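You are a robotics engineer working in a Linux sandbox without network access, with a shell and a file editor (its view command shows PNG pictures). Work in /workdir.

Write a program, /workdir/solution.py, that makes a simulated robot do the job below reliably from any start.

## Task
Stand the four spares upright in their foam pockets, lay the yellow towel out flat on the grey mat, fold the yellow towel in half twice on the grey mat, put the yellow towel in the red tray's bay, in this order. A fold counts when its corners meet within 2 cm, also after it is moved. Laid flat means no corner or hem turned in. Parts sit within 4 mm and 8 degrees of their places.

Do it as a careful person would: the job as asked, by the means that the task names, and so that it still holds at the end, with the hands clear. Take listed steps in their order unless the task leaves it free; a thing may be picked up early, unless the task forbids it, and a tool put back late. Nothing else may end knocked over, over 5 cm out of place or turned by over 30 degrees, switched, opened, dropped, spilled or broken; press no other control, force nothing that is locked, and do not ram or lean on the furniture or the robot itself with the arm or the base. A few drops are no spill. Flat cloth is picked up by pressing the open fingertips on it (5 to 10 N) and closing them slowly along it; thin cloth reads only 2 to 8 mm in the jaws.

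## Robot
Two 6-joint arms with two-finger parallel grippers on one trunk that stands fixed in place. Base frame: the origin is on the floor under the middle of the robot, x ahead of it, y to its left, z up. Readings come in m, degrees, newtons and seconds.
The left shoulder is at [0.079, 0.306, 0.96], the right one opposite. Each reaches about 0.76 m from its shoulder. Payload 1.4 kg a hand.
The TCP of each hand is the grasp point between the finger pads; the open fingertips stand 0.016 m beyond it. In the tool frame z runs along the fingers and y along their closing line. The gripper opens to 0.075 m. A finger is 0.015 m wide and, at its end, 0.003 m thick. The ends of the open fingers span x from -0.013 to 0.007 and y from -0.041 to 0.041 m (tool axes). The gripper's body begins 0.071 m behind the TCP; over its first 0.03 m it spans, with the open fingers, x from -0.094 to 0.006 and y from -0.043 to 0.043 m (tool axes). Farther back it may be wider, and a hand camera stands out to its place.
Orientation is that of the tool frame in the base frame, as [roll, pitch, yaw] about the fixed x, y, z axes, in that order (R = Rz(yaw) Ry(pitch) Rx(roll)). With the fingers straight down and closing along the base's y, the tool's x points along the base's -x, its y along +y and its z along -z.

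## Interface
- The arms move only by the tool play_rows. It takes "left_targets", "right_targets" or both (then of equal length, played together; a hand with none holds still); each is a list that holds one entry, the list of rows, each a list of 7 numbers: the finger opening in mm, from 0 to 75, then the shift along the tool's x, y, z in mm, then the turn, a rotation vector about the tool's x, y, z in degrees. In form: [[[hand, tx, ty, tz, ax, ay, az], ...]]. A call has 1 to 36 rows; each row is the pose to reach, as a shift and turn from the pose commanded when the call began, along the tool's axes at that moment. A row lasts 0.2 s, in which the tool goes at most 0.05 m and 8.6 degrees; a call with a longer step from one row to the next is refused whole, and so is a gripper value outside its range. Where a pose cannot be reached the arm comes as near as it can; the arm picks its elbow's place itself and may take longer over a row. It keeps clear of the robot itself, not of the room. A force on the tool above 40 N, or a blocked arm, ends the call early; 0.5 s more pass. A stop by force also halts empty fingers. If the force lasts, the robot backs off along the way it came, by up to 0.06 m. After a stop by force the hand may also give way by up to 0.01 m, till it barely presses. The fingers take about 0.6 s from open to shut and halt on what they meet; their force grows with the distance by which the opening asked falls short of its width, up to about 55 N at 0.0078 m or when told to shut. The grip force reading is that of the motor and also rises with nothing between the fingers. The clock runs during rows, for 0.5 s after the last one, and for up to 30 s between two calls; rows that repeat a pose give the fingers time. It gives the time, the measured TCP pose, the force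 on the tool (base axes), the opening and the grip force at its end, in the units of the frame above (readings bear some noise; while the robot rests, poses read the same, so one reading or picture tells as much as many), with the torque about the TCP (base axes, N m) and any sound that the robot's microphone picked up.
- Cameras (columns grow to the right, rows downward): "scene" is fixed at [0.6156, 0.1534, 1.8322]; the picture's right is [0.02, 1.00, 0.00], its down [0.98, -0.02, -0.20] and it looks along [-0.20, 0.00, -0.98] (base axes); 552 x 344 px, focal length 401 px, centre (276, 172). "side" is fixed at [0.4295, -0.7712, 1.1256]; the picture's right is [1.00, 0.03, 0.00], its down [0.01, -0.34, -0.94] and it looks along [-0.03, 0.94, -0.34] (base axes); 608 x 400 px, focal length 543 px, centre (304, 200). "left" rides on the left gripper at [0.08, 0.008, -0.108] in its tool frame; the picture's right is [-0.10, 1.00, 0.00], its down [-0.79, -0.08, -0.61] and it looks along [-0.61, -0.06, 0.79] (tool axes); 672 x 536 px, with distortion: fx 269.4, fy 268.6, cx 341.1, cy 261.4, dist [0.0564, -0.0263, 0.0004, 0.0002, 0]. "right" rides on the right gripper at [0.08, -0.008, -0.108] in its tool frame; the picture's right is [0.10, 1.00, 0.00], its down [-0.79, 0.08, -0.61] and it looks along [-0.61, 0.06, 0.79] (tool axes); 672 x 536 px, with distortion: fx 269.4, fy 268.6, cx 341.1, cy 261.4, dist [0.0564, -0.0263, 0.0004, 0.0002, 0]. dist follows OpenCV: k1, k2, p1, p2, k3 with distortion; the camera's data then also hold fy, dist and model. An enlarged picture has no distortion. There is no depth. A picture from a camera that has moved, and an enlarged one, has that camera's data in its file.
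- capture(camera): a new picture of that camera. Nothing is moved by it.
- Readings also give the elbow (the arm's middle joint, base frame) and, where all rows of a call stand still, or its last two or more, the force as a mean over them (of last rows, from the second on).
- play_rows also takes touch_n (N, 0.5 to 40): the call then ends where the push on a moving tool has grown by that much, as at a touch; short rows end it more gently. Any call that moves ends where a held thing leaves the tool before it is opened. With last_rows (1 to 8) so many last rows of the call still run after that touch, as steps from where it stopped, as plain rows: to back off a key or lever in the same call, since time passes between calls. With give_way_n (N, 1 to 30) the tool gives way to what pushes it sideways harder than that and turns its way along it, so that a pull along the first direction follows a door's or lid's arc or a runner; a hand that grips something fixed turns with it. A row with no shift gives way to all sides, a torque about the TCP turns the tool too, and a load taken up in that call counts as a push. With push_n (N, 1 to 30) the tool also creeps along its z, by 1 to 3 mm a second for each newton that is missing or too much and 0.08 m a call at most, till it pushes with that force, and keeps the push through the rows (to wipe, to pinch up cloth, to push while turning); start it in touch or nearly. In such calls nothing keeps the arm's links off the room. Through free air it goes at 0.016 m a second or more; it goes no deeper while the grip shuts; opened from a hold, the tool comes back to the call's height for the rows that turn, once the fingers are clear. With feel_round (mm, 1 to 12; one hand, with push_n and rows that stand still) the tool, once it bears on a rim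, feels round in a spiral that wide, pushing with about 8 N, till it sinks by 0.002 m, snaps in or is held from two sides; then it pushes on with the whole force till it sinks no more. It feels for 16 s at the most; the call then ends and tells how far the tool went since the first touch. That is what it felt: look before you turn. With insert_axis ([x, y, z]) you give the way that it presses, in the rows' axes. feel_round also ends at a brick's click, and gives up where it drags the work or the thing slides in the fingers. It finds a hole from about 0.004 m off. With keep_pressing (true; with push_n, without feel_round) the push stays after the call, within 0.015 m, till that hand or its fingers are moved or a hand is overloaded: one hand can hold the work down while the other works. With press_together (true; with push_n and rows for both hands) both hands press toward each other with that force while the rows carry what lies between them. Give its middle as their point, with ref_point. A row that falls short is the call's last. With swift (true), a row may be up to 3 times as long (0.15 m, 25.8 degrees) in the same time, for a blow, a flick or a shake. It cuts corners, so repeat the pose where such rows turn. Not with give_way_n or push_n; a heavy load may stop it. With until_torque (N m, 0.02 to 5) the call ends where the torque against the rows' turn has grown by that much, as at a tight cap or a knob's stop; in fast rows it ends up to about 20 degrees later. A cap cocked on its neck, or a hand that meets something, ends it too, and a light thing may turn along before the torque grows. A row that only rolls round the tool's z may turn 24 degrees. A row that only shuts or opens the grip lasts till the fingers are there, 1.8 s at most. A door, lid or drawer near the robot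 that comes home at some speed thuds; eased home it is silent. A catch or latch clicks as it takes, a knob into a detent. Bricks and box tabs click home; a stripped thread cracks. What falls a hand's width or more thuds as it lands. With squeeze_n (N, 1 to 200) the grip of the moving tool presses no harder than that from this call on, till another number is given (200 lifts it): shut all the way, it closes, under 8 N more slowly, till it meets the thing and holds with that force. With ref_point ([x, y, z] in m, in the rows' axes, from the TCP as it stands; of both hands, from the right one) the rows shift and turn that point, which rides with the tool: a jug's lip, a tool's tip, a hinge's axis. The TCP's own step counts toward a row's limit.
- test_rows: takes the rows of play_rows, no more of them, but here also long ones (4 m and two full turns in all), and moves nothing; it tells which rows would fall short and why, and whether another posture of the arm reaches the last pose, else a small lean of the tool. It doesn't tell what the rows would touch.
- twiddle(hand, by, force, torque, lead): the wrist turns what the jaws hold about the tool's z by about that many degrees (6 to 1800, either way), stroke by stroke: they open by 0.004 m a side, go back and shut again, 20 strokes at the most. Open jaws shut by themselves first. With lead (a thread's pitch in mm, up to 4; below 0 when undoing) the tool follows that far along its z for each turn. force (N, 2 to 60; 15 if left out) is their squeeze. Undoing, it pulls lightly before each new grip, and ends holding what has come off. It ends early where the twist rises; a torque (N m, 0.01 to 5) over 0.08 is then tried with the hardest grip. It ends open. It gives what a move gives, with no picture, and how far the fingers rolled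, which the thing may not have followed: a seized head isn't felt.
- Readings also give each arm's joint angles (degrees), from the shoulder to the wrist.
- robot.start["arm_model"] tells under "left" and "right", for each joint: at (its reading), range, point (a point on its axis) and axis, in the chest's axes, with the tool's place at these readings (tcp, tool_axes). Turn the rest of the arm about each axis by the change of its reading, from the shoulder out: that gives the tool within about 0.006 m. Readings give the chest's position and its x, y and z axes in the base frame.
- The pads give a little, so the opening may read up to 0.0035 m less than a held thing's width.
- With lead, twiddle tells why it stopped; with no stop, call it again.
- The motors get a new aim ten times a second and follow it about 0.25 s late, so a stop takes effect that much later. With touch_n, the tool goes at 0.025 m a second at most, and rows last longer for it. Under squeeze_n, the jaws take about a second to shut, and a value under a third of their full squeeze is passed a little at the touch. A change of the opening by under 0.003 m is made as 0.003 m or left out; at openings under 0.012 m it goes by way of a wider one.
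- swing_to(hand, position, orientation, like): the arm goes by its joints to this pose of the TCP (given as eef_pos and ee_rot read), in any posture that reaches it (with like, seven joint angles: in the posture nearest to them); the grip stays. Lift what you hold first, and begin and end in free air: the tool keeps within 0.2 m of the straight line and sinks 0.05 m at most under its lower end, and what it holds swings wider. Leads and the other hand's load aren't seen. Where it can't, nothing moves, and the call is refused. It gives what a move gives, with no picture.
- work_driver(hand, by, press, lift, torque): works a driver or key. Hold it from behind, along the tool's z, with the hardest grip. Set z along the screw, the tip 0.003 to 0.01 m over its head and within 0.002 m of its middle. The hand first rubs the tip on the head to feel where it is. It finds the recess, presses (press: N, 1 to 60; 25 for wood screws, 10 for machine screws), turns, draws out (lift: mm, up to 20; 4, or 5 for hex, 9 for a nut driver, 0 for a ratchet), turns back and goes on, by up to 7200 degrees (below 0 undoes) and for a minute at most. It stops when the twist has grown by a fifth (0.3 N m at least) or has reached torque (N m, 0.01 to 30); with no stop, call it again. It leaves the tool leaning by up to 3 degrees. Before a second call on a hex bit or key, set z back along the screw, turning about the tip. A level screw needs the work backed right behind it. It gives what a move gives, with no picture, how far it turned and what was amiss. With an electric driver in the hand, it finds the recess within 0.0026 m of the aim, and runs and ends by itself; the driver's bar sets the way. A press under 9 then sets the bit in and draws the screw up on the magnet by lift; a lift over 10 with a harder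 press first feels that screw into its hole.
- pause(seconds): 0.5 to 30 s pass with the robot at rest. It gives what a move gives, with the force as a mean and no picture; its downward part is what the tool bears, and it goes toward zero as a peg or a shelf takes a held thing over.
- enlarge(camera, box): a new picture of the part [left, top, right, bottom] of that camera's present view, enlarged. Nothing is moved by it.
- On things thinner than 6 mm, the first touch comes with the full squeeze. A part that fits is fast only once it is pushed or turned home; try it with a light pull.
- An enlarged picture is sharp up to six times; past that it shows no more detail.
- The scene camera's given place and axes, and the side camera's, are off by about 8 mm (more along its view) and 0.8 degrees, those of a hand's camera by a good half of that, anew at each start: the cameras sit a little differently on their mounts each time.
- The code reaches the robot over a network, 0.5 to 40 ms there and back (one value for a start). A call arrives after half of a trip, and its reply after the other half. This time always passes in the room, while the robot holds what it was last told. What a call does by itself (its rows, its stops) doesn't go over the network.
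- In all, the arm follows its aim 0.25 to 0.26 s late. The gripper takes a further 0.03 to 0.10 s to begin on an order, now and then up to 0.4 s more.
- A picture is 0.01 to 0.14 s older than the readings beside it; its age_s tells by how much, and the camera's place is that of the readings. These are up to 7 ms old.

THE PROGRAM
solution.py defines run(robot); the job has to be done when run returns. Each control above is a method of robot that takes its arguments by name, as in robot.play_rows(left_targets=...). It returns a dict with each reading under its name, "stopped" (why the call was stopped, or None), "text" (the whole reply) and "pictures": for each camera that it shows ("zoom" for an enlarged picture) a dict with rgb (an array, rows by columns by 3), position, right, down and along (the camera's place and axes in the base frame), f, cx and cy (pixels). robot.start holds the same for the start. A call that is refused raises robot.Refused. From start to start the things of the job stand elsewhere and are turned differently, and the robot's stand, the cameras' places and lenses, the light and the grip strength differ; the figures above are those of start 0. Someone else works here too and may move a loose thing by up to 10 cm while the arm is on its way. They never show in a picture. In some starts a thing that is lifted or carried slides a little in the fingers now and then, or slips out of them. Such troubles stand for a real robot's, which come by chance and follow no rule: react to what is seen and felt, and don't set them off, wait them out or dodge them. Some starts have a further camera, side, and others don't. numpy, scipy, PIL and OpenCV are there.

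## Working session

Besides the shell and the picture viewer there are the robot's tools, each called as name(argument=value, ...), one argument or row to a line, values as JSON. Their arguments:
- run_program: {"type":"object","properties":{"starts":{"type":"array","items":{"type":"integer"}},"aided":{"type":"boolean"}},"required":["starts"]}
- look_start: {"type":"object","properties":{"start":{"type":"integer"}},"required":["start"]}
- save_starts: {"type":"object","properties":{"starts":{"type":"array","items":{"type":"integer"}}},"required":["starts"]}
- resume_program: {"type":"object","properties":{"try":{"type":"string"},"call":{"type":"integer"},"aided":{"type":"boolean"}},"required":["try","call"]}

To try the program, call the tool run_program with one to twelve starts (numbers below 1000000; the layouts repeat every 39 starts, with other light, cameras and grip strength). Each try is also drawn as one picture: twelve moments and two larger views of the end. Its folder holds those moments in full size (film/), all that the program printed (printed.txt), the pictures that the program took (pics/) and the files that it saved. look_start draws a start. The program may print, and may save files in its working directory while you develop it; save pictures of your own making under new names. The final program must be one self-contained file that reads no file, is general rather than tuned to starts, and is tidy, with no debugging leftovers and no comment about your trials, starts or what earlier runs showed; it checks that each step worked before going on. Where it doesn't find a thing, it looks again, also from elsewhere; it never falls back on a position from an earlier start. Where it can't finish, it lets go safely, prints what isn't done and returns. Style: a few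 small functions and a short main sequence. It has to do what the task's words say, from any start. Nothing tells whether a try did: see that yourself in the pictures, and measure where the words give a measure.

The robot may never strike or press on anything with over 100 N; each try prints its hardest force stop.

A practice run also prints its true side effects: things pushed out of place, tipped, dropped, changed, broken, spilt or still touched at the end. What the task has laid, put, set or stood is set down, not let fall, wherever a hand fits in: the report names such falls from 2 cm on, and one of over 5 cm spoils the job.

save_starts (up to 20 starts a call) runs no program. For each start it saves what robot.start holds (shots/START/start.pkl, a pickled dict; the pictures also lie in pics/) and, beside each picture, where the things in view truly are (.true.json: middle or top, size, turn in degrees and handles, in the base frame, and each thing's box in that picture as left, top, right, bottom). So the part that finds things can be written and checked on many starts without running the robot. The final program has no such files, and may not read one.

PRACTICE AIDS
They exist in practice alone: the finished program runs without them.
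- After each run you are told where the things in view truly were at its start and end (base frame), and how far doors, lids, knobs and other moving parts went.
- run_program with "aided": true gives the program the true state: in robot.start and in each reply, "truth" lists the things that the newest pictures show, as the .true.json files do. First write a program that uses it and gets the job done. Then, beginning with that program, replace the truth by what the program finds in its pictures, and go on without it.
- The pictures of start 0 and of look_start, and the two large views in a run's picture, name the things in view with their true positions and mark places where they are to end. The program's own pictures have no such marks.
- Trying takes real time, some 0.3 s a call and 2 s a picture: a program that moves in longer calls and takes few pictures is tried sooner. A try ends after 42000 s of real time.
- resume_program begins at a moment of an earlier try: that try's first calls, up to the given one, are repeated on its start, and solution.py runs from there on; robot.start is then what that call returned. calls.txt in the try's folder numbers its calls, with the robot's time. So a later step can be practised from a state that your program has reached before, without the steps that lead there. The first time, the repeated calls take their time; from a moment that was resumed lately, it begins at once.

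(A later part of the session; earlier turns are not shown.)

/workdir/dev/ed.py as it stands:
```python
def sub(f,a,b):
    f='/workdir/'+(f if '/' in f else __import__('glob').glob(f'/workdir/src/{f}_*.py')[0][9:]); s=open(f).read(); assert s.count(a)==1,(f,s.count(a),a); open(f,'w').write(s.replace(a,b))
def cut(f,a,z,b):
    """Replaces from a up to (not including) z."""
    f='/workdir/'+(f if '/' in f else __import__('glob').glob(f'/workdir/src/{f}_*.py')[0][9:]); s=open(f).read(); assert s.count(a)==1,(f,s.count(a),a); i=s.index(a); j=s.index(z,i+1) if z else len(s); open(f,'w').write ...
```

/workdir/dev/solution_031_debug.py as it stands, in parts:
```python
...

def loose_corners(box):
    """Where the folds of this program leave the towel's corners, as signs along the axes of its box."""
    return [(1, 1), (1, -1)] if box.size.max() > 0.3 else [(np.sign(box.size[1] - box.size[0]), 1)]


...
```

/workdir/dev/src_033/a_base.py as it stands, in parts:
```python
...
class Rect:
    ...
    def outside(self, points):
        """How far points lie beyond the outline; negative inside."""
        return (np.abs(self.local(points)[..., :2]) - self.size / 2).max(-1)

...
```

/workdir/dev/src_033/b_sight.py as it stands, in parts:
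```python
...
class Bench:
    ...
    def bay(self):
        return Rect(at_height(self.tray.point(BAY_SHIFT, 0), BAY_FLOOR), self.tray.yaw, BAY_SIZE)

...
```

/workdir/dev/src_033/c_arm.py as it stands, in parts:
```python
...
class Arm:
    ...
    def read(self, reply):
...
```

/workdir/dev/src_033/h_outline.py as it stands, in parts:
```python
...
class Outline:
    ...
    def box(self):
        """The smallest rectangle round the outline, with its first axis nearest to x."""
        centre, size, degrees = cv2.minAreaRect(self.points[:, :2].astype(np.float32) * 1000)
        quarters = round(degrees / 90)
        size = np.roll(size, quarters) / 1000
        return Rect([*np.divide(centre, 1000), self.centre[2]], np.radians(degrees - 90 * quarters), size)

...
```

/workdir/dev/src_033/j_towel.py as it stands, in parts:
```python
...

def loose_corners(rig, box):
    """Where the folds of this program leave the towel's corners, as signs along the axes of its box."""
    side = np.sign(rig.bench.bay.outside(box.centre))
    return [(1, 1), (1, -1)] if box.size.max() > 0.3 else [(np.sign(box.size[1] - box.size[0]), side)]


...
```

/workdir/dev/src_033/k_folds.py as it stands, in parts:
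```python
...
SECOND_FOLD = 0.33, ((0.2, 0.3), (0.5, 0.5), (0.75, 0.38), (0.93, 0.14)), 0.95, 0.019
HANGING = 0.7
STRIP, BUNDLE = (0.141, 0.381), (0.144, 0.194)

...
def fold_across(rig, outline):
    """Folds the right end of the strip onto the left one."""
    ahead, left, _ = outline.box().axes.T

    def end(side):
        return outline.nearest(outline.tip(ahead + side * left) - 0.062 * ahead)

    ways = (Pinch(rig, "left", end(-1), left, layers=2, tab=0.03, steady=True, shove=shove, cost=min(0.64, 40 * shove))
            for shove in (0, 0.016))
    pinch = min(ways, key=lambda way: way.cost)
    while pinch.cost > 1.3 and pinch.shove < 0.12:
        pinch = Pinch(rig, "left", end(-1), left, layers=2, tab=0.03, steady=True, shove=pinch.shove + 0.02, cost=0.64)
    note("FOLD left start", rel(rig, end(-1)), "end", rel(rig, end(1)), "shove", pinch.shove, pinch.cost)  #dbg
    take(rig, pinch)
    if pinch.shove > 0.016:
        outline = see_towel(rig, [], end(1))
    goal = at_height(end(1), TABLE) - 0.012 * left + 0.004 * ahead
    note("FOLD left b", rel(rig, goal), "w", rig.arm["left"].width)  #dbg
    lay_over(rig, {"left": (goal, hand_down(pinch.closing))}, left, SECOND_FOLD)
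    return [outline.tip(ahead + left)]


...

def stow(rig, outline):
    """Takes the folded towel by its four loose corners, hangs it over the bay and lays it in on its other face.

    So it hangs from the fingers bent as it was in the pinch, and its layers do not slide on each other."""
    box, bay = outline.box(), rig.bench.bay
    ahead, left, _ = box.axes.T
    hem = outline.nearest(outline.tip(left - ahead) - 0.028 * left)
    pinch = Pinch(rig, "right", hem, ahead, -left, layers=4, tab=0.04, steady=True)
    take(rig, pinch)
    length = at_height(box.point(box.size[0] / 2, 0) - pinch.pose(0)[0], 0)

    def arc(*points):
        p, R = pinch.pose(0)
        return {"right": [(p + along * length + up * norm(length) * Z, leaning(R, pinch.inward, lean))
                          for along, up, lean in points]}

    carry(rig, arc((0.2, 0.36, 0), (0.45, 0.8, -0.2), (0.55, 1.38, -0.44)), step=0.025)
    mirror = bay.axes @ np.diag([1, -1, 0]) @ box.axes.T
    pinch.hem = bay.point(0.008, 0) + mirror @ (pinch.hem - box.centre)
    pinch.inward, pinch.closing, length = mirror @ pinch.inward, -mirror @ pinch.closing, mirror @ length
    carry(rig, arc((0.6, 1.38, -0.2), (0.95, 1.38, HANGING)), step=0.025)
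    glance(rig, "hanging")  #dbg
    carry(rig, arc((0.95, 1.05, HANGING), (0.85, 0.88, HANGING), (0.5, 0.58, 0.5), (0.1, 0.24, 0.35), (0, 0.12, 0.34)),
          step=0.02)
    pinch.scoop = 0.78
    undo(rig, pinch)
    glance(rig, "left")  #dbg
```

```bash
cd /workdir; cat src/h_outline.py src/d_room.py; cat dev/dbg_helpers.py; cat dev/mode.py; cat dev/ed.py
```

```text
# ---------------------------------------------------------------- the towel's outline

TOWEL_SIZE = (0.275, 0.37)
LAYER = 0.003


class Corner:
    """A point of the outline, the two edges that leave it, and how far it is from a crisp right angle."""

    def __init__(self, point, edges, flaw):
        self.point, self.edges, self.flaw = point, edges, flaw
        self.inward = unit(edges[0] + edges[1])


class Outline:
    """The outline of the towel in a view, as points every 2 mm, anticlockwise.

    Where an arm cuts it in pieces, it is that of the largest or of the one that is near a given point."""

    def __init__(self, view, height=TABLE + LAYER, near=None):
        mask = cv2.morphologyEx((view.classes == YELLOW).astype(np.uint8), cv2.MORPH_OPEN, np.ones((3, 3)))
        mask = cv2.resize(cv2.GaussianBlur(mask * 255, (0, 0), 0.7), None, fx=3, fy=3)
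        contours = cv2.findContours((mask > 128).astype(np.uint8), cv2.RETR_EXTERNAL, cv2.CHAIN_APPROX_NONE)[0]
        if not contours:
            raise Trouble("the towel is not in view")
        least = max(map(cv2.contourArea, contours)) * (1 if near is None else 0.1)
        pixels = min(((c[:, 0] - 1) / 3 for c in contours if cv2.contourArea(c) >= least),
                     key=lambda piece: near is None or norm(piece.mean(0) - view.project(near)))
        ring = ndimage.gaussian_filter1d(view.on_level(pixels, height), 2, axis=0, mode="wrap")
        area = np.cross(ring, np.roll(ring, -1, 0))[:, 2].sum() / 2
        ring, self.area = ring[::int(np.sign(area))], abs(area)
        way = np.r_[0, np.cumsum(np.linalg.norm(np.diff(ring, axis=0), axis=1))]
        self.points = np.transpose([np.interp(np.arange(0, way[-1], 0.002), way, c) for c in ring.T])
        self.view, self.centre = view, self.points.mean(0)

    def corners(self):
        """The outline's jutting points, the crispest first."""
        def edge(sign):
            near, middle, far = (np.roll(self.points, -sign * k, 0) for k in (3, 11, 20))
            along = (far - near) / np.linalg.norm(far - near, axis=1, keepdims=True).clip(1e-6)
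            return along, sum(np.abs(np.cross(along, p - near)[:, 2]) for p in (middle, self.points))

        (ahead, bend_ahead), (behind, bend_behind) = edge(1), edge(-1)
        angle = np.arctan2(np.cross(ahead, behind)[:, 2], (ahead * behind).sum(1)) % (2 * np.pi)
        flaw = np.abs(angle - np.pi / 2) / 0.3 + (bend_ahead + bend_behind) / 0.006
        best = (flaw == ndimage.minimum_filter1d(flaw, 21, mode="wrap")) & (angle < 2.6)
        found = [Corner(self.points[i], (ahead[i], behind[i]), flaw[i]) for i in np.flatnonzero(best)]
        return sorted(found, key=lambda corner: corner.flaw)

    def bulk(self, point):
        """How much of the ground round a point the towel covers."""
        near = level_grid(point, (0.2, 0.2), 0.005)
        near = near[np.linalg.norm(near - point, axis=2) < 0.1]
        return np.mean(self.view.classes_at(self.view.project(near)) == YELLOW)

    def tip(self, outward):
        return self.points[(self.points @ outward).argmax()]

    def nearest(self, point):
        return self.points[np.linalg.norm(self.points - point, axis=1).argmin()]

    def box(self):
        """The smallest rectangle round the outline, with its first axis nearest to x."""
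        centre, size, degrees = cv2.minAreaRect(self.points[:, :2].astype(np.float32) * 1000)
        quarters = round(degrees / 90)
        size = np.roll(size, quarters) / 1000
        return Rect([*np.divide(centre, 1000), self.centre[2]], np.radians(degrees - 90 * quarters), size)

    def exposure(self, corner, edge):
        """How much of the hem that leaves a corner along this edge can be followed in the picture, from 0 to 1."""
        along, aside = np.arange(0.02, 0.2, 0.002), np.arange(-22, 23) * 0.001
        grid = corner.point + along[:, None, None] * edge + aside[None, :, None] * np.cross(Z, edge)
        tone = self.view.sample(self.view.tone, self.view.project(grid))
        shade = ndimage.gaussian_filter(tone[..., 2] + 0.3 * tone[..., 1], (2.5, 0.5))
        line, step = np.abs(shade - ndimage.median_filter(shade, (1, 13))), np.abs(np.gradient(shade, axis=1))
        total = -300 * np.abs(aside)
        for i, evidence in enumerate(np.minimum(np.maximum(line, 2 * step) / 0.07, 1)):
            total = evidence + (np.maximum(total, ndimage.maximum_filter1d(total, 3) - 0.3) if i % 2 else total)
        return total.max() / len(along)


def bright_edges(shade):
    """For each cell, how clearly the shade rises across some line that runs from it along the second axis."""
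    rise = ndimage.maximum_filter1d(np.gradient(shade, axis=0), 3, axis=0).clip(0, 0.05) / 0.05
    return np.max([np.mean([np.roll(rise, (-round(slope * k), -k), (0, 1)) for k in range(2, 30)], 0)
                   for slope in np.linspace(-0.3, 0.3, 13)], 0)


def stacked_corners(view, corner, a, b, layers):
    """The layers' corners that show near a corner of a folded towel, from which its edges run along a and b.

    These are the steps of the outline, and the innermost wedge that is brighter than what lies under it."""
    steps = np.arange(-20, 85) * 0.001
    grid = corner + (2 * layers * LAYER + 0.002) * Z + steps[:, None, None] * a + steps[None, :, None] * b
    yellow = cv2.GaussianBlur(view.rgb @ np.float32([1, 1, -1]), (0, 0), 1).clip(10)
    shade = ndimage.gaussian_filter(np.log(view.sample(yellow, view.project(grid))), 0.6)
    clear = np.minimum(bright_edges(shade), bright_edges(shade.T).T)[:72, :72]
    wedges = grid[:72, :72][(clear >= min(0.7, 0.9 * clear.max())) & (clear == ndimage.maximum_filter(clear, 5))]
    outline = Outline(view, corner[2] + 2 * LAYER)
    return [max(wedges, key=lambda point: point @ (a + b)) - 0.0015 * (a + b)] + [
        outline.tip(-a * share - b * (1 - share)) for share in (0.3, 0.5, 0.7)]


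# ---------------------------------------------------------------- room for the hands

@functools.cache
def hand_points(opening):
    """Points on the outside of a hand, in tool axes from the middle between its fingertips."""
    points = list(CAMERA + 0.017 * np.r_[np.eye(3), -np.eye(3)])
    points += [[x, 0, -0.135] for x in (0.02, 0.045)]
    for up in (0.0, 0.008, 0.016, 0.026, 0.04, 0.056, 0.071):
        back, thick = np.interp(up, [0, 0.04, 0.058, 0.071], [0.009, 0.04, 0.06, 0.094]), 0.003 + 0.54 * up
        for x in np.linspace(0.007, -back, 2 + int(back / 0.012)):
            points += [[x, side * (opening / 2 + t), -up] for side in (-1, 1) for t in (0, thick / 2, thick)]
    points += [[x, y, -0.08] for x in (-0.094, -0.044, 0.006) for y in (-0.043, 0, 0.043)]
    points += [[-0.044 + 0.035 * a, 0.035 * b, -up] for a, b, _ in map(heading, range(6)) for up in (0.13, 0.19)]
    return np.array(points)


class Terrain:
    """A map of the heights on the bench."""

    STEP, MIDDLE, SIZE = 0.002, np.array([0.5, 0.1, TABLE]), (1.0, 1.6)

    def __init__(self, bench, spares):
        self.grid, self.table = level_grid(self.MIDDLE, self.SIZE, self.STEP), bench.table
        walled = np.abs(self.table.local(self.grid)[..., 1]) > TABLE_SIZE[1] / 2 + 0.01
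        self.tops = np.where(walled, TABLE + 0.17, TABLE).astype(np.float32)
        for rect in (bench.board, bench.tray, bench.foam, bench.bay, Rect(DECK_TOP * Z, 0, DECK_SIZE)):
            self.cover(rect.corners(), rect.centre[2])
        for spare in spares:
            self.cover(placed(bench.foam.pose, section(spare.size + 0.005) + spare.pocket * Y), POCKET_FLOOR)

    def cells(self, points):
        cells = np.rint((np.asarray(points)[..., :2] - self.grid[0, 0, :2]) / self.STEP).astype(np.int32)
        return np.clip(cells, 0, np.subtract(self.tops.shape, 1), dtype=np.int32)

    def cover(self, points, top):
        cv2.fillConvexPoly(self.tops, cv2.convexHull(self.cells(points)[:, ::-1].copy()), float(top))

    def heap_up(self, view, colour, height):
        """Adds the heaps of cloth of this colour that a view shows."""
        mask = (view.classes_at(view.project(self.grid + 0.015 * Z)) & colour > 0).astype(np.uint8)
        mask = cv2.morphologyEx(mask, cv2.MORPH_CLOSE, np.ones((5, 5)))
        depth = cv2.distanceTransform(cv2.morphologyEx(mask, cv2.MORPH_OPEN, np.ones((13, 13))), cv2.DIST_L2, 3)
        self.tops = np.maximum(self.tops, TABLE + np.minimum(height, np.sqrt(depth * self.STEP * 2.2 * height)))

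    def including(self, spares):
        terrain = copy.copy(self)
        terrain.tops = self.tops.copy()
        for points in (placed(spare.pose, spare.hull) for spare in spares if spare.pose):
            terrain.cover(points, points[:, 2].max())
        return terrain

    def at(self, points):
        cells = self.cells(points)
        return self.tops[cells[..., 0], cells[..., 1]]

    def gaps(self, points, margin=0.0):
        """How high points are above the highest ground within a margin."""
        shifts = margin * np.array([X, Y, -X, -Y]) if margin else [0.0]
        return points[..., 2] - np.max([self.at(points + shift) for shift in shifts], 0)

    def hides(self, points):
        return self.gaps(points, 0.006) < -0.004


# ---------------------------------------------------------------- logging during development
def to_bench(rig,P):
    M=np.array(rig.truth['grey mat']['top']); return rig.bench.mat.centre+(np.array(P)-M)@rig.bench.mat.axes.T
def report(rig,o):
    b=o.box(); s=f"box {(b.size*1000).round()} at {((b.centre-rig.bench.mat.centre)[:2]*1000).round()} yaw {np.degrees(b.yaw):.1f} area {o.area/np.prod(TOWEL_SIZE):.3f}"
    t=getattr(rig,'truth',{}).get('yellow towel')
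    if t:
        C=to_bench(rig,t['own_corners']); s+=f" TRUE {np.round((C-rig.bench.mat.centre)*1000).astype(int).tolist()} open {t['lies_open']} d01,12,23,30,02,13={[round(1000*norm((C[i]-C[j])[:2])) for i,j in ((0,1),(1,2),(2,3),(3,0),(0,2),(1,3))]}"
    note('TOWEL',rig.kept,rig.t,s)
def rel(rig,p): return np.round((p-rig.bench.mat.centre)*1000).astype(int).tolist()
def glance(rig,tag):
    if not hasattr(rig,'truth'): return
    rig.call('enlarge',camera='scene',box=[0,0,*rig.scene['rgb'].shape[1::-1]])
    t=rig.truth.get('yellow towel')
    if t: note('GLANCE',tag,rig.t,rel(rig,to_bench(rig,t['own_corners'])),{h:(rel(rig,a.pose[0]),a.width) for h,a in rig.arm.items() if a.opening==0})
TN={'crimp box':'crimp box','flux jar':'flux jar','solder reel':'small solder reel','capacitor':'white run capacitor'}
def tell(rig,tag,spare=None):
    for s in [spare] if spare else rig.spares:
        t=getattr(rig,'truth',{}).get(TN[s.name]); line=f"{tag} {s.name} t={rig.t} "
        if s.pose: line+=f"at {s.pose[0].round(3)} tilt {np.degrees(tilt(s.pose[1][:,2])):.1f} seat {((s.pose[0]-s.seat(rig.bench.foam.pose)[0])*1000).round(1)} {s.seated}"
        else: line+='NOT FOUND'
        if t and 'grey mat' in rig.truth:
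            c=to_bench(rig,t['centre']); line+=f" | true tilt {t['tilt']} foot {t['foot_top_z'][0]}"
            line+=f" err {((s.pose[0]+s.pose[1][:,2]*(.003 if s.name=='capacitor' else 0)-c)*1000).round(1)}" if s.pose else f" at {c}"
        note('SPARE',line)
def trial_report(move,foam,toe,way,before,n):
    s,a=move.spare,move.arm; off,R=compose(inverse(s.seat(foam)),s.pose); w=move.target[1]@unit(toe); t=getattr(move.rig,'truth',{}).get(TN[s.name],{})
    note('TRIAL',s.name.split()[-1],'ok' if s.is_sunk(foam) else 'BAD',f"true {t.get('foot_top_z',[0])[0]} {t.get('tilt')} sq {s.squeeze} dirtool {np.degrees(bearing(a.pose[1].T@w)):.0f} dirout {np.degrees((bearing(w)-bearing(a.pose[0]-a.base)+np.pi)%(2*np.pi)-np.pi):.0f} n {n} dz {1000*(a.pose[0]-way[-1][0])[2]:.1f} off {(off*1000).round(1)} tilt {np.degrees(tilt(R[:,2])):.1f} yaw {np.degrees(np.arcsin(R[0,1])):.1f} slip {np.degrees(norm(angle_of(before[1].T@move.grasp[1])[:2])):.1f}")
def inspect(rig,last,outline):
    t=getattr(rig,'truth',{}).get('yellow towel')
    if t and last in (fold_away,fold_across,turn_bundle,stow):
        C=to_bench(rig,t['own_corners']); D=[norm((a-b)[:2]) for a,b in itertools.combinations(C,2)]
        note('SPREAD',last.__name__,rig.kept,[round(1000*d) for d in sorted(D)][:2 if max(D)>.15 else 6],{})
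def measured(rig,corner,layers,seen,points):
    t=getattr(rig,'truth',{}).get('yellow towel'); true=None
    if t:
        C=sorted(to_bench(rig,t['own_corners']),key=lambda p:norm(p-corner))[:layers]; true=round(1000*max(norm((a-b)[:2]) for a in C for b in C))
    note('MISFIT',rig.kept,layers,'true',true,'seen',round(1000*seen),'with covered',round(1000*max(norm((p-q)[:2]) for p in points for q in points)),rel(rig,np.array(points)))

def which(robot):
    import glob,json
    f=robot.start['pictures']['scene']['position']
    for d in glob.glob('/workdir/shots/*/pics/000_scene.json'):
        if np.allclose(json.load(open(d))['position'],f,atol=1e-4): return int(d.split('/')[3])
class Over(BaseException): pass
_run=run; _next=next_step; _call=Rig.call; LIMIT=[470]
def next_step(rig, outline, steps, covered):
    step=_next(rig, outline, steps, covered)
    if step is None: note('DONE'); return spread_towel if rig.t<270 else None
    if step is spread_towel and rig.t>330: raise Over
    return step
def call(rig,control,**kw):
    if rig.t>LIMIT[0]: raise Over
    return _call(rig,control,**kw)
Rig.call=call
def run(robot):
    global HANGING
    k=which(robot); HANGING=0.9 if k in (12,0,1,31) else 0.7; note('WALL',time.ctime(),k,HANGING); rig=Rig(robot)
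    try:
        rig.get_bearings()
        if k in (32,36,28,27): note('RESULT',stand_spares(rig))
        else: survey(rig); note('RESULT',put_towel_away(rig))
    except Over: note('OVER',rig.t)
def sub(f,a,b):
    f='/workdir/'+(f if '/' in f else __import__('glob').glob(f'/workdir/src/{f}_*.py')[0][9:]); s=open(f).read(); assert s.count(a)==1,(f,s.count(a),a); open(f,'w').write(s.replace(a,b))
def cut(f,a,z,b):
    """Replaces from a up to (not including) z."""
    f='/workdir/'+(f if '/' in f else __import__('glob').glob(f'/workdir/src/{f}_*.py')[0][9:]); s=open(f).read(); assert s.count(a)==1,(f,s.count(a),a); i=s.index(a); j=s.index(z,i+1) if z else len(s); open(f,'w').write(s[:i]+b+s[j:])
```

```bash
cd /workdir; ls dev | head -150; ls runs | tail -30
```

```text
__pycache__
aid.py
an1.py
an2.py
an3.py
an4.py
an5.py
build.py
bundle.py
cases.py
cls.py
corner.py
crop.py
ctx.sh
dbg_helpers.py
ed.py
exp_stow.py
fake.py
fl.sh
fl2.py
head.py
kin.py
lg.sh
lib.py
mode.py
mot.py
names.py
old_towel.py
poses.pkl
show.py
solution_031_debug.py
src_012
src_013
src_015
src_017
src_018
src_021
src_023
src_025
src_026
src_027
src_028
src_031
src_033
t1.py
t10.py
t11.py
t12.py
t13.py
t14.py
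t15.py
t16.py
t17.py
t18.py
t19.py
t2.py
t20.py
t21.py
t22.py
t23.py
t24.py
t25.py
t26.py
t27.py
t28.py
t29.py
t3.py
t30.py
t31.py
t32.py
t33.py
t34.py
t35.py
t36.py
t37.py
t38.py
t39.py
t4.py
t40.py
t41.py
t42.py
t43.py
t44.py
t45.py
t46.py
t47.py
t48.py
t49.py
t5.py
t50.py
t51.py
t52.py
t53.py
t54.py
t55.py
t56.py
t57.py
t58.py
t59.py
t6.py
t60.py
t61.py
t62.py
t63.py
t64.py
t65.py
t66.py
t67.py
t68.py
t69.py
t7.py
t70.py
t71.py
t8.py
t9.py
top.py
vis0.py
zoomv.py
030_start25
030_start46
030_start52
030_start61
030_start8
031_start26
031_start27
031_start28
031_start29
031_start30
031_start31
031_start32
031_start33
031_start34
031_start35
031_start36
031_start37
032_start28
034_start0
034_start1
034_start12
034_start13
034_start14
034_start2
034_start26
034_start27
034_start28
034_start31
034_start32
034_start36
```

```bash
cd /workdir; cat > /tmp/e1.py <<'E'
exec(open('dev/ed.py').read())
old=open('dev/src_031/k_folds.py').read()
cut('k','def stow(rig, outline):',None,old[old.index('def stow(rig, outline):'):])
sub('k','HANGING = 0.7\n','')
sub('j','''def loose_corners(rig, box):''','''def loose_corners(box):''')
sub('j','''    side = np.sign(rig.bench.bay.outside(box.centre))
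''','')
sub('j','box.size[0]), side)]','box.size[0]), 1)]')
sub('j','loose_corners(rig, box)','loose_corners(box)')
sub('l','loose_corners(rig, box)','loose_corners(box)')
sub('k','- 0.012 * left + 0.004 * ahead','- 0.018 * left + 0.004 * ahead')
E
python /tmp/e1.py; sed -n '/^def stow/,$p' src/k_folds.py; cat dev/t46.py; python dev/t46.py 034 | head -120
```

```text
def stow(rig, outline):
    """Takes the folded towel by its four loose corners, hangs it over the bay and lays it in."""
    box, bay = outline.box(), rig.bench.bay
    ahead, left, _ = box.axes.T
    hem = outline.nearest(outline.tip(left - ahead) - 0.028 * left)
    pinch = Pinch(rig, "right", hem, ahead, -left, layers=4, tab=0.04, steady=True)
    take(rig, pinch)
    length = at_height(box.point(box.size[0] / 2, 0) - pinch.pose(0)[0], 0)

    def arc(*points):
        p, R = pinch.pose(0)
        return {"right": [(p + along * length + up * norm(length) * Z, R) for along, up in points]}

    carry(rig, arc((0.2, 0.36), (0.45, 0.8), (0.55, 1.38)), step=0.025)
    spin = turn(Z * (bay.yaw - box.yaw))
    pinch.hem = bay.point(0.008, 0) + spin @ at_height(pinch.hem - box.centre, 0)
    pinch.inward, pinch.closing, length = spin @ pinch.inward, spin @ pinch.closing, spin @ length
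    carry(rig, arc((0.95, 1.38)), step=0.025)
    carry(rig, arc((0.95, 1.05), (0.85, 0.88), (0.5, 0.58), (0.1, 0.24), (0, 0.12)), step=0.02)
    pinch.scoop = 0.78
    undo(rig, pinch)
    glance(rig, "left")  #dbg
# corner offsets (B,C,D relative to A) in the bundle's own frame, per step
import sys,re,glob,ast,itertools,numpy as np
def rot(a): return np.array([[np.cos(a),-np.sin(a)],[np.sin(a),np.cos(a)]])
for f in sorted(sum([glob.glob(f'runs/{r}_*/log.txt') for r in sys.argv[1:]],[])):
    step=None; order=None; out=[]; seen=set()
    for l in open(f):
        if l.startswith('STEP'): step=l.split()[1]; done=False; t=l.split()[2]
        m=re.search(r'(\[\[.*?\]\])',l) if l.startswith(('TOWEL','GLANCE')) else None
        if not m or step in (None,'spread_towel'): continue
        C=np.array(ast.literal_eval(m[1]),float); tag='end' if l.startswith('TOWEL') else ' '.join(l[7:].split(' [')[0].split()[:-1])
        if step=='fold_away':
            if tag=='drawn':
                far=np.argsort(C[:,2])[:2]; near=np.argsort(C[:,2])[2:]
                order=[max(far,key=lambda i:C[i,1]),max(near,key=lambda i:C[i,1]),min(near,key=lambda i:C[i,1]),min(far,key=lambda i:C[i,1])]
            if tag=='end' and order:
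                A,B,Cc,D=C[order]; yaw=np.arctan2(*(A-D)[[1,0]])-np.pi/2; R=rot(yaw); A0=A
                print(f.split('/')[1],t,'fold1 B-A',((B-A)[:2]@R).round(),'C-D',((Cc-D)[:2]@R).round(),'yaw',round(np.degrees(yaw)))
            continue
        if not order or tag not in ('placed','let go','end','closed'): continue
        A,B,Cc,D=C[order]
        if step in('stow',) or step=='turn_bundle' and tag=='end': R=rot(np.pi/2)
        s=[((p-A)[:2]@R).round().astype(int).tolist() for p in (B,Cc,D)]; sp=max(np.linalg.norm((a-b)[:2]) for a,b in itertools.combinations(C,2))
        if step=='fold_across' and tag=='closed': print('     closed C-D',((Cc-D)[:2]@R).round(), l.split(']]')[1].strip(), 'D',D); continue
        print(f"     {step[:6]:6} {tag:7} B,C,D {str(s):38} z {C[order][:,2].astype(int)} spread {sp:.0f}",'A moved '+str(((A-A0)[:2]@R).round()) if step=='fold_across' else '')
034_start0 246.8 fold1 B-A [5. 6.] C-D [3. 6.] yaw -3
     closed C-D [11.  5.] {'left': ([-154, -133, 6], 0.0059)} D [ -99. -161.    7.]
     fold_a placed  B,C,D [[5, 6], [19, 4], [8, -2]]             z [ 3 13 19 34] spread 19 A moved [-1.  4.]
     fold_a let go  B,C,D [[5, 6], [18, 3], [12, -2]]            z [ 3 11 14 20] spread 18 A moved [-0.  5.]
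     fold_a end     B,C,D [[5, 6], [18, 3], [12, -2]]            z [ 3 11 14 20] spread 18 A moved [-0.  5.]
     turn_b end     B,C,D [[4, 5], [19, 2], [15, -4]]            z [ 3 10 14 20] spread 19 
     stow   closed  B,C,D [[1, 8], [14, 10], [9, 9]]             z [13 31 38 43] spread 17 
     stow   placed  B,C,D [[-5, 25], [-9, 30], [-2, 35]]         z [36 46 47 49] spread 35 
     stow   end     B,C,D [[1, 45], [-16, 58], [-12, 58]]        z [31 18 13  7] spread 60 
034_start1 160.2 fold1 B-A [-3.  8.] C-D [-8.  5.] yaw 0
     closed C-D [16. 14.] {'left': ([-98, -124, 10], 0.0046)} D [ -67. -156.   11.]
     fold_a placed  B,C,D [[-3, 5], [-15, 12], [-18, -15]]       z [ 5 11 39 53] spread 27 A moved [-1.  1.]
     fold_a let go  B,C,D [[-2, 5], [-12, 26], [-10, 2]]         z [ 3  9 15 32] spread 29 A moved [-1.  1.]
     fold_a end     B,C,D [[-2, 5], [-12, 26], [-10, 2]]         z [ 3  9 15 32] spread 29 A moved [-1.  1.]
034_start12 250.6 fold1 B-A [-1.  7.] C-D [-6. -0.] yaw -3
     closed C-D [-2.  2.] {'left': ([-13, -134, 7], 0.0051)} D [  43. -158.   16.]
     fold_a placed  B,C,D [[-3, 6], [1, 2], [5, -10]]            z [ 3 11 18 18] spread 18 A moved [-0.  4.]
     fold_a let go  B,C,D [[-3, 5], [2, 1], [10, -14]]           z [ 3 11 15 17] spread 22 A moved [-0.  6.]
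     fold_a end     B,C,D [[-3, 5], [2, 1], [10, -14]]           z [ 3 11 15 17] spread 22 A moved [-0.  6.]
034_start13 159.5 fold1 B-A [-3.  5.] C-D [-3.  1.] yaw -2
     closed C-D [3. 5.] {'left': ([-136, -139, 9], 0.0042)} D [ -91. -172.    3.]
     fold_a placed  B,C,D [[-2, 4], [-14, 5], [-11, -14]]        z [ 7 12 15 41] spread 21 A moved [2. 1.]
     fold_a let go  B,C,D [[-2, 5], [-8, 5], [-11, -12]]         z [ 5 11 21 35] spread 19 A moved [2. 3.]
     fold_a end     B,C,D [[-2, 5], [-8, 5], [-11, -12]]         z [ 5 11 21 35] spread 19 A moved [2. 3.]
034_start14 171.3 fold1 B-A [3. 7.] C-D [-1.  6.] yaw -2
     closed C-D [12.  6.] {'left': ([-23, -138, 11], 0.0041)} D [  22. -167.    5.]
     fold_a placed  B,C,D [[2, 6], [11, -1], [4, -8]]            z [ 3 11 22 27] spread 14 A moved [-0.  4.]
     fold_a let go  B,C,D [[3, 7], [12, 2], [8, -8]]             z [ 3  9 15 23] spread 16 A moved [-2.  5.]
     fold_a end     B,C,D [[3, 7], [12, 2], [8, -8]]             z [ 3  9 15 23] spread 16 A moved [-2.  5.]
     turn_b end     B,C,D [[2, 6], [13, 2], [11, -6]]            z [ 3  9 14 20] spread 15 
     stow   closed  B,C,D [[0, -1], [13, 2], [10, 1]]            z [ 7 23 31 36] spread 13 
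     stow   placed  B,C,D [[1, 114], [-9, 118], [1, 124]]        z [13 35 36 38] spread 124 
     stow   end     B,C,D [[3, 121], [-16, 129], [-7, 138]]      z [12 21 13  7] spread 138 
034_start2 178.8 fold1 B-A [0. 7.] C-D [-2.  5.] yaw 1
     closed C-D [-11. -10.] {'left': ([-98, -135, 6], 0.0043)} D [ -38. -135.   10.]
     fold_a placed  B,C,D [[0, 5], [-5, 7], [0, -23]]            z [ 3 12 37 41] spread 30 A moved [1. 4.]
     fold_a let go  B,C,D [[0, 5], [-4, 17], [0, -4]]            z [ 3 12 17 34] spread 21 A moved [1. 4.]
     fold_a end     B,C,D [[0, 5], [-4, 17], [0, -4]]            z [ 3 12 17 34] spread 21 A moved [1. 4.]
034_start31 201.2 fold1 B-A [-5. -0.] C-D [-9.  3.] yaw -3
```

```bash
cd /workdir; for k in 26 27 28 29 30 31 32 33 34 35 36 37; do echo "== $k"; grep -E "^(STEP|RESULT|TROUBLE|Trying|Not done|Giving|folded\?|MISFIT|flat\?)" runs/031_start$k/printed.txt | cut -c1-150 | awk '{print "   " $0}' | head -60; done | head -330
```

```text
== 26
   Giving up: a move was stopped
   Not done: not all four spares stand in their pockets.
   Not done: the towel does not lie folded in the bay.
== 27
   Trying again: the solder reel is not where it was seen
   Trying again: a move was stopped
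   Trying again: an arm cannot go there
== 28
   Trying again: the crimp box is not where it was seen
   Trying again: the crimp box is not where it was seen
   Trying again: the flux jar is not where it was seen
   Trying again: the flux jar is not where it was seen
   Trying again: the pinch missed the towel or one of its layers
   Trying again: a move was stopped
   Trying again: the hand did not get to the towel's hem
   Trying again: the hand did not get to the towel's hem
   Trying again: the hand did not get to the towel's hem
   Not done: the towel does not lie folded in the bay.
== 29
== 30
== 31
   Giving up: a move was stopped
   Not done: not all four spares stand in their pockets.
   Not done: the towel does not lie folded in the bay.
== 32
   Trying again: the capacitor is not in the fingers
   Trying again: the capacitor is not in the fingers
   Trying again: the capacitor is not in the fingers
   Trying again: the capacitor is not where it was seen
   Trying again: the capacitor is not where it was seen
   Trying again: the capacitor is not where it was seen
   Trying again: the capacitor is not where it was seen
   Not done: not all four spares stand in their pockets.
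   Not done: the towel does not lie folded in the bay.
== 33
   Trying again: the solder reel is not where it was seen
== 34
== 35
== 36
   Trying again: the flux jar is not where it was seen
   Trying again: the flux jar is not where it was seen
   Trying again: the flux jar is not where it was seen
   Trying again: the flux jar is not where it was seen
   Trying again: the flux jar is not where it was seen
   Not done: not all four spares stand in their pockets.
   Not done: the towel does not lie folded in the bay.
== 37
   Trying again: no long side of the towel was found
   Trying again: the pinch missed the towel or one of its layers
   Trying again: the pinch missed the towel or one of its layers
   Not done: the towel does not lie folded in the bay.
```

```bash
cd /workdir; for k in 27 28 29 30 33 34 35 37; do echo "== $k"; grep -E "^(STEP|RESULT|TROUBLE|folded\?|MISFIT|flat\?)" runs/031_start$k/log.txt | cut -c1-120 | sed -e 's/\[\[.*//' | awk '{print "   " $0}' | head -70; done | head -300
```

```text
== 27
   TROUBLE 141.1 the solder reel is not where it was seen
   flat? [0.1595 0.2484] 21.0 0.244 0.112 [1.3, 1.6, 1.7, 2.4] [0.445  0.1034 0.738 ]
   STEP spread_towel 262.4
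   TROUBLE no second corner
   flat? [0.2806 0.3763] -0.5 1.008 0.0084 [0.7, 0.7, 0.9, 1.1] [0.4298 0.1636 0.738 ]
   STEP fold_away 458.7
   folded? [1.  3.8] 0.943
   MISFIT 114 2 true None seen 15 with covered 15 
   MISFIT 115 2 true None seen 10 with covered 10 
   STEP fold_across 495.7
   TROUBLE 514.2 a move was stopped
   TROUBLE 517.1 an arm cannot go there
   folded? [  1.8 187.3] 0.898
   folded? [4.8 0.3] 0.898
   MISFIT 119 2 true None seen 14 with covered 14 
   MISFIT 120 2 true None seen 9 with covered 9 
   STEP fold_across 523.1
   folded? [ 1.5 -3.9] 0.944
   MISFIT 125 4 true None seen 26 with covered 26 
   folded? [   4.5 -190.9] 0.944
   flat? [0.1455 0.1901] -0.3 0.257 0.0135 [0.7, 0.8, 1.5, 1.8] [0.3762 0.2434 0.738 ]
   STEP spread_towel 554.6
   flat? [0.1464 0.3948] 3.0 0.372 0.0598 [0.4, 0.8, 1.0, 1.4] [0.5251 0.1478 0.738 ]
   STEP spread_towel 637.4
   flat? [0.2792 0.3807] 1.1 0.976 0.0265 [0.7, 0.8, 1.2, 1.4] [0.4519 0.1678 0.738 ]
   STEP spread_towel 741.5
   flat? [0.2793 0.3771] 2.1 0.992 0.0115 [0.7, 0.8, 0.8, 0.9] [0.451  0.1531 0.738 ]
   STEP fold_away 779.0
   folded? [-1.7  4.9] 0.952
   MISFIT 151 2 true None seen 4 with covered 16 
   MISFIT 152 2 true None seen 8 with covered 8 
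   STEP fold_across 815.1
   folded? [-3.1  2.4] 0.958
   MISFIT 157 4 true None seen 11 with covered 14 
   STEP turn_bundle 846.7
   folded? [-4.1  3. ] 0.942
   MISFIT 160 4 true None seen 11 with covered 11 
   STEP stow 867.2
   folded? [-0.1  3.4] 0.958
   MISFIT 166 4 true None seen 8 with covered 8 
   RESULT True True 904.5
== 28
   TROUBLE 30.8 the crimp box is not where it was seen
   TROUBLE 50.0 the crimp box is not where it was seen
   TROUBLE 65.2 the flux jar is not where it was seen
   TROUBLE 80.6 the flux jar is not where it was seen
   flat? [0.1575 0.2471] 20.8 0.239 0.1092 [1.3, 1.5, 2.1, 2.7] [0.5114 0.1476 0.738 ]
   STEP spread_towel 334.4
   flat? [0.2796 0.3774] 0.8 1.006 0.0087 [0.6, 0.6, 0.7, 1.0] [0.4756 0.1786 0.738 ]
   STEP fold_away 442.2
   folded? [-3.2  0.4] 0.951
   MISFIT 146 2 true None seen 11 with covered 76 
   flat? [0.1378 0.3814] -12.7 0.491 0.0182 [0.5, 0.9, 1.3, 1.8] [0.4499 0.2034 0.738 ]
   STEP spread_towel 481.7
   flat? [0.136  0.3883] 3.9 0.45 0.0429 [0.4, 0.9, 1.2, 2.0] [0.5439 0.196  0.738 ]
   STEP spread_towel 561.5
   flat? [0.2756 0.3777] 3.2 0.992 0.013 [0.8, 0.9, 0.9, 1.3] [0.489  0.1701 0.738 ]
   STEP fold_away 683.8
   folded? [-0.1  2. ] 0.915
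   MISFIT 168 2 true None seen 15 with covered 15 
   MISFIT 169 2 true None seen 6 with covered 14 
   STEP fold_across 723.1
   TROUBLE 744.2 the pinch missed the towel or one of its layers
   folded? [ -3.6 190.9] 0.922
   folded? [-0.6  3.9] 0.922
   MISFIT 173 2 true None seen 14 with covered 14 
   MISFIT 174 2 true None seen 6 with covered 6 
   STEP fold_across 751.0
   folded? [3.1 1.7] 0.926
   MISFIT 179 4 true None seen 21 with covered 49 
   folded? [   6.1 -185.3] 0.926
   flat? [0.1471 0.1957] -15.3 0.262 0.0164 [0.9, 1.0, 1.0, 2.4] [0.5108 0.3173 0.738 ]
   STEP spread_towel 784.4
   TROUBLE 832.6 a move was stopped
   flat? [0.16   0.3024] 0.3 0.283 0.1018 [0.8, 1.1, 1.7, 2.6] [0.4257 0.2138 0.738 ]
   STEP spread_towel 856.0
   TROUBLE the hand did not get to the towel's hem
   flat? [0.2821 0.3774] 1.3 1.007 0.0145 [0.6, 0.9, 1.0, 1.1] [0.4972 0.1869 0.738 ]
   STEP spread_towel 985.6
   TROUBLE 997.8 the hand did not get to the towel's hem
   flat? [0.2821 0.3774] 1.3 1.007 0.0132 [0.7, 0.9, 1.0, 1.1] [0.4972 0.1869 0.738 ]
   STEP fold_away 1004.5
   TROUBLE 1016.7 the hand did not get to the towel's hem
   folded? [141.2  -3.7] 0.962
   flat? [0.2822 0.3773] 1.3 1.007 0.0133 [0.6, 0.9, 0.9, 1.1] [0.4972 0.1869 0.738 ]
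   STEP fold_away 1023.5
   TROUBLE 1035.4 the hand did not get to the towel's hem
   folded? [141.   -3.5] 0.962
   flat? [0.282  0.3775] 1.2 1.006 0.0145 [0.6, 0.9, 1.1, 1.1] [0.4971 0.187  0.738 ]
   RESULT True False 1042.1
== 29
   flat? [0.1591 0.2439] 22.1 0.237 0.1151 [1.3, 1.4, 1.5, 1.6] [0.4604 0.1179 0.738 ]
   STEP spread_towel 274.2
   flat? [0.2791 0.3785] 0.8 0.998 0.0161 [0.6, 0.8, 0.9, 1.3] [0.4452 0.1826 0.738 ]
   STEP spread_towel 381.2
   flat? [0.2792 0.3758] 3.6 0.989 0.0135 [0.6, 0.7, 0.7, 1.0] [0.4349 0.1727 0.738 ]
   STEP fold_away 419.1
   folded? [-2.7 -2.3] 0.963
   MISFIT 112 2 true None seen 10 with covered 10 
   MISFIT 113 2 true None seen 11 with covered 11 
   STEP fold_across 456.5
   folded? [-2.6 -0.5] 0.961
   MISFIT 118 4 true None seen 14 with covered 14 
   STEP turn_bundle 486.1
   folded? [-3.1 -0.1] 0.96
   MISFIT 121 4 true None seen 15 with covered 15 
   STEP stow 504.9
   folded? [1.2 0.1] 0.951
   MISFIT 127 4 true None seen 9 with covered 9 
   RESULT True True 542.1
== 30
   flat? [0.1572 0.2476] 19.7 0.238 0.1043 [1.2, 1.4, 1.7, 2.7] [0.3944 0.1596 0.738 ]
   STEP spread_towel 248.3
   flat? [0.2765 0.3786] -0.3 0.985 0.0151 [0.5, 0.7, 1.0, 1.1] [0.4443 0.2277 0.738 ]
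   STEP spread_towel 348.4
   flat? [0.2798 0.3781] -0.0 0.995 0.0099 [0.7, 0.9, 0.9, 1.0] [0.4276 0.2185 0.738 ]
   STEP fold_away 387.9
   folded? [-0.3  2.8] 0.948
   MISFIT 104 2 true None seen 4 with covered 13 
   MISFIT 105 2 true None seen 8 with covered 8 
   STEP fold_across 425.8
   folded? [-4.8 10.6] 0.906
   MISFIT 110 4 true None seen 12 with covered 14 
   STEP turn_bundle 456.0
   folded? [-5.7 10.6] 0.903
   MISFIT 113 4 true None seen 9 with covered 9 
   STEP stow 474.7
   folded? [0.3 1. ] 0.949
   MISFIT 117 4 true None seen 6 with covered 6 
   RESULT True True 511.9
== 33
   TROUBLE 140.6 the solder reel is not where it was seen
   flat? [0.1593 0.2424] 22.6 0.231 0.1506 [1.0, 1.4, 1.5, 1.6] [0.4641 0.1048 0.738 ]
   STEP spread_towel 257.5
   flat? [0.2803 0.3739] 1.3 0.948 0.0263 [0.7, 0.9, 1.3, 2.4] [0.434  0.1558 0.738 ]
   STEP spread_towel 363.8
   flat? [0.279  0.3786] 1.1 1.008 0.0092 [0.8, 0.9, 1.0, 1.1] [0.431  0.1635 0.738 ]
   STEP fold_away 402.8
   folded? [-3.7  2.7] 0.971
   MISFIT 113 2 true None seen 4 with covered 13 
   MISFIT 114 2 true None seen 4 with covered 4 
   STEP fold_across 439.5
   folded? [ 2.2 -0.3] 0.944
   MISFIT 119 4 true None seen 16 with covered 16 
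   STEP turn_bundle 470.8
   folded? [ 2.3 -5. ] 0.931
   MISFIT 122 4 true None seen 14 with covered 14 
   STEP stow 490.5
   folded? [ 8.4 -1.4] 0.935
   MISFIT 128 4 true None seen 10 with covered 10 
   RESULT True True 528.0
== 34
   flat? [0.1569 0.2485] 19.9 0.236 0.1038 [1.1, 1.6, 1.7, 2.8] [0.4507 0.0889 0.738 ]
   STEP spread_towel 271.5
   flat? [0.2748 0.3788] 12.2 0.846 0.0834 [0.7, 0.8, 1.4, 3.3] [0.4781 0.1271 0.738 ]
   STEP spread_towel 341.6
   flat? [0.2795 0.3757] 2.4 0.989 0.0174 [0.8, 1.0, 1.2, 1.3] [0.4372 0.1406 0.738 ]
   STEP spread_towel 379.0
   flat? [0.2792 0.3805] -0.0 1.005 0.009 [0.8, 0.8, 1.1, 1.2] [0.4291 0.1539 0.738 ]
   STEP fold_away 416.8
   folded? [-1.8  3.9] 0.953
   MISFIT 114 2 true None seen 4 with covered 12 
   MISFIT 115 2 true None seen 9 with covered 9 
   STEP fold_across 453.1
   folded? [-2.9  0.2] 0.955
   MISFIT 120 4 true None seen 14 with covered 14 
   STEP turn_bundle 484.1
   folded? [-2.6 -3.1] 0.952
   MISFIT 123 4 true None seen 13 with covered 13 
   STEP stow 504.3
   folded? [-0.6  4. ] 0.939
   MISFIT 129 4 true None seen 8 with covered 8 
   RESULT True True 542.3
== 35
   flat? [0.1587 0.246 ] 20.5 0.242 0.1082 [1.0, 1.6, 2.1, 2.3] [0.4474 0.1603 0.738 ]
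   STEP spread_towel 239.3
   flat? [0.2718 0.3572] 12.2 0.605 0.1543 [0.5, 0.7, 1.0, 1.3] [0.4805 0.1713 0.738 ]
   STEP spread_towel 498.0
   flat? [0.2797 0.3808] -1.2 0.995 0.0156 [0.6, 0.8, 1.0, 1.2] [0.4533 0.1852 0.738 ]
   STEP spread_towel 605.1
   flat? [0.2787 0.3786] 1.6 1.003 0.0094 [0.6, 0.6, 0.7, 1.0] [0.4293 0.1974 0.738 ]
   STEP fold_away 643.7
   folded? [-2.8 -1.9] 0.961
   MISFIT 123 2 true None seen 14 with covered 14 
   MISFIT 124 2 true None seen 8 with covered 8 
   STEP fold_across 680.9
   folded? [-2.  -3.2] 0.954
   MISFIT 129 4 true None seen 6 with covered 6 
   STEP turn_bundle 710.5
   folded? [-2.6 -6.5] 0.971
   MISFIT 132 4 true None seen 8 with covered 8 
   STEP stow 728.9
   folded? [ 1.5 -1.4] 0.941
   MISFIT 138 4 true None seen 15 with covered 15 
   RESULT True True 766.7
== 37
   flat? [0.1594 0.2438] 23.1 0.235 0.1143 [1.3, 1.3, 1.5, 2.0] [0.4438 0.1028 0.738 ]
   STEP spread_towel 264.9
   flat? [0.2832 0.3561] 2.3 0.873 0.0647 [0.6, 1.1, 1.6, 3.2] [0.4457 0.126  0.738 ]
   STEP spread_towel 370.2
   flat? [0.2784 0.3744] 0.1 0.964 0.0416 [0.9, 1.0, 1.0, 3.8] [0.426 0.179 0.738]
   STEP spread_towel 410.7
   flat? [0.2806 0.3787] 1.0 1.015 0.0077 [0.7, 0.7, 0.8, 0.9] [0.4303 0.1414 0.738 ]
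   STEP fold_away 450.7
   folded? [-1.1  3.5] 0.95
   MISFIT 116 2 true None seen 2 with covered 12 
   MISFIT 117 2 true None seen 5 with covered 7 
   STEP fold_across 487.9
   folded? [-5.2  0.6] 0.952
   MISFIT 122 4 true None seen 20 with covered 20 
   folded? [  -2.2 -186.4] 0.952
   flat? [0.1388 0.1946] -3.9 0.253 0.014 [0.7, 1.0, 1.1, 1.5] [0.3788 0.2476 0.738 ]
   STEP spread_towel 519.8
   TROUBLE no second corner
   TROUBLE no second corner
   TROUBLE 647.9 no long side of the towel was found
   flat? [0.1502 0.2469] 4.0 0.242 0.142 [1.3, 1.3, 1.5, 1.6] [0.42   0.1652 0.738 ]
   STEP spread_towel 664.2
   flat? [0.2608 0.3393] -26.0 0.503 0.1662 [0.6, 0.8, 1.8, 2.1] [0.5289 0.1661 0.738 ]
   STEP spread_towel 738.9
   flat? [0.2373 0.4184] -0.0 0.568 0.1061 [0.5, 0.6, 0.8, 1.2] [0.4717 0.1377 0.738 ]
   STEP spread_towel 817.1
   flat? [0.2773 0.3803] 0.6 1.0 0.0121 [0.6, 0.6, 0.9, 1.3] [0.4411 0.1479 0.738 ]
   STEP fold_away 923.7
   folded? [-4.1  4.2] 0.972
   MISFIT 163 2 true None seen 2 with covered 17 
   MISFIT 164 2 true None seen 7 with covered 11 
   STEP fold_across 961.1
   TROUBLE 982.5 the pinch missed the towel or one of its layers
   folded? [ -5.3 188.6] 0.958
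   folded? [-2.3  1.6] 0.958
   MISFIT 168 2 true None seen 1 with covered 1 
   MISFIT 169 2 true None seen 5 with covered 5 
   STEP fold_across 989.0
   TROUBLE 1010.2 the pinch missed the towel or one of its layers
   folded? [ -4.2 191.6] 0.951
   folded? [-1.2  4.6] 0.951
   MISFIT 173 2 true None seen 2 with covered 2 
   MISFIT 174 2 true None seen 5 with covered 5 
   STEP fold_across 1016.8
   folded? [ 3.9 -1.6] 0.936
   MISFIT 179 4 true None seen 21 with covered 21 
   folded? [   6.9 -188.6] 0.936
   flat? [0.1479 0.1924] -3.3 0.262 0.0162 [0.7, 1.1, 1.1, 2.3] [0.3762 0.2529 0.738 ]
   RESULT True False 1048.7
```

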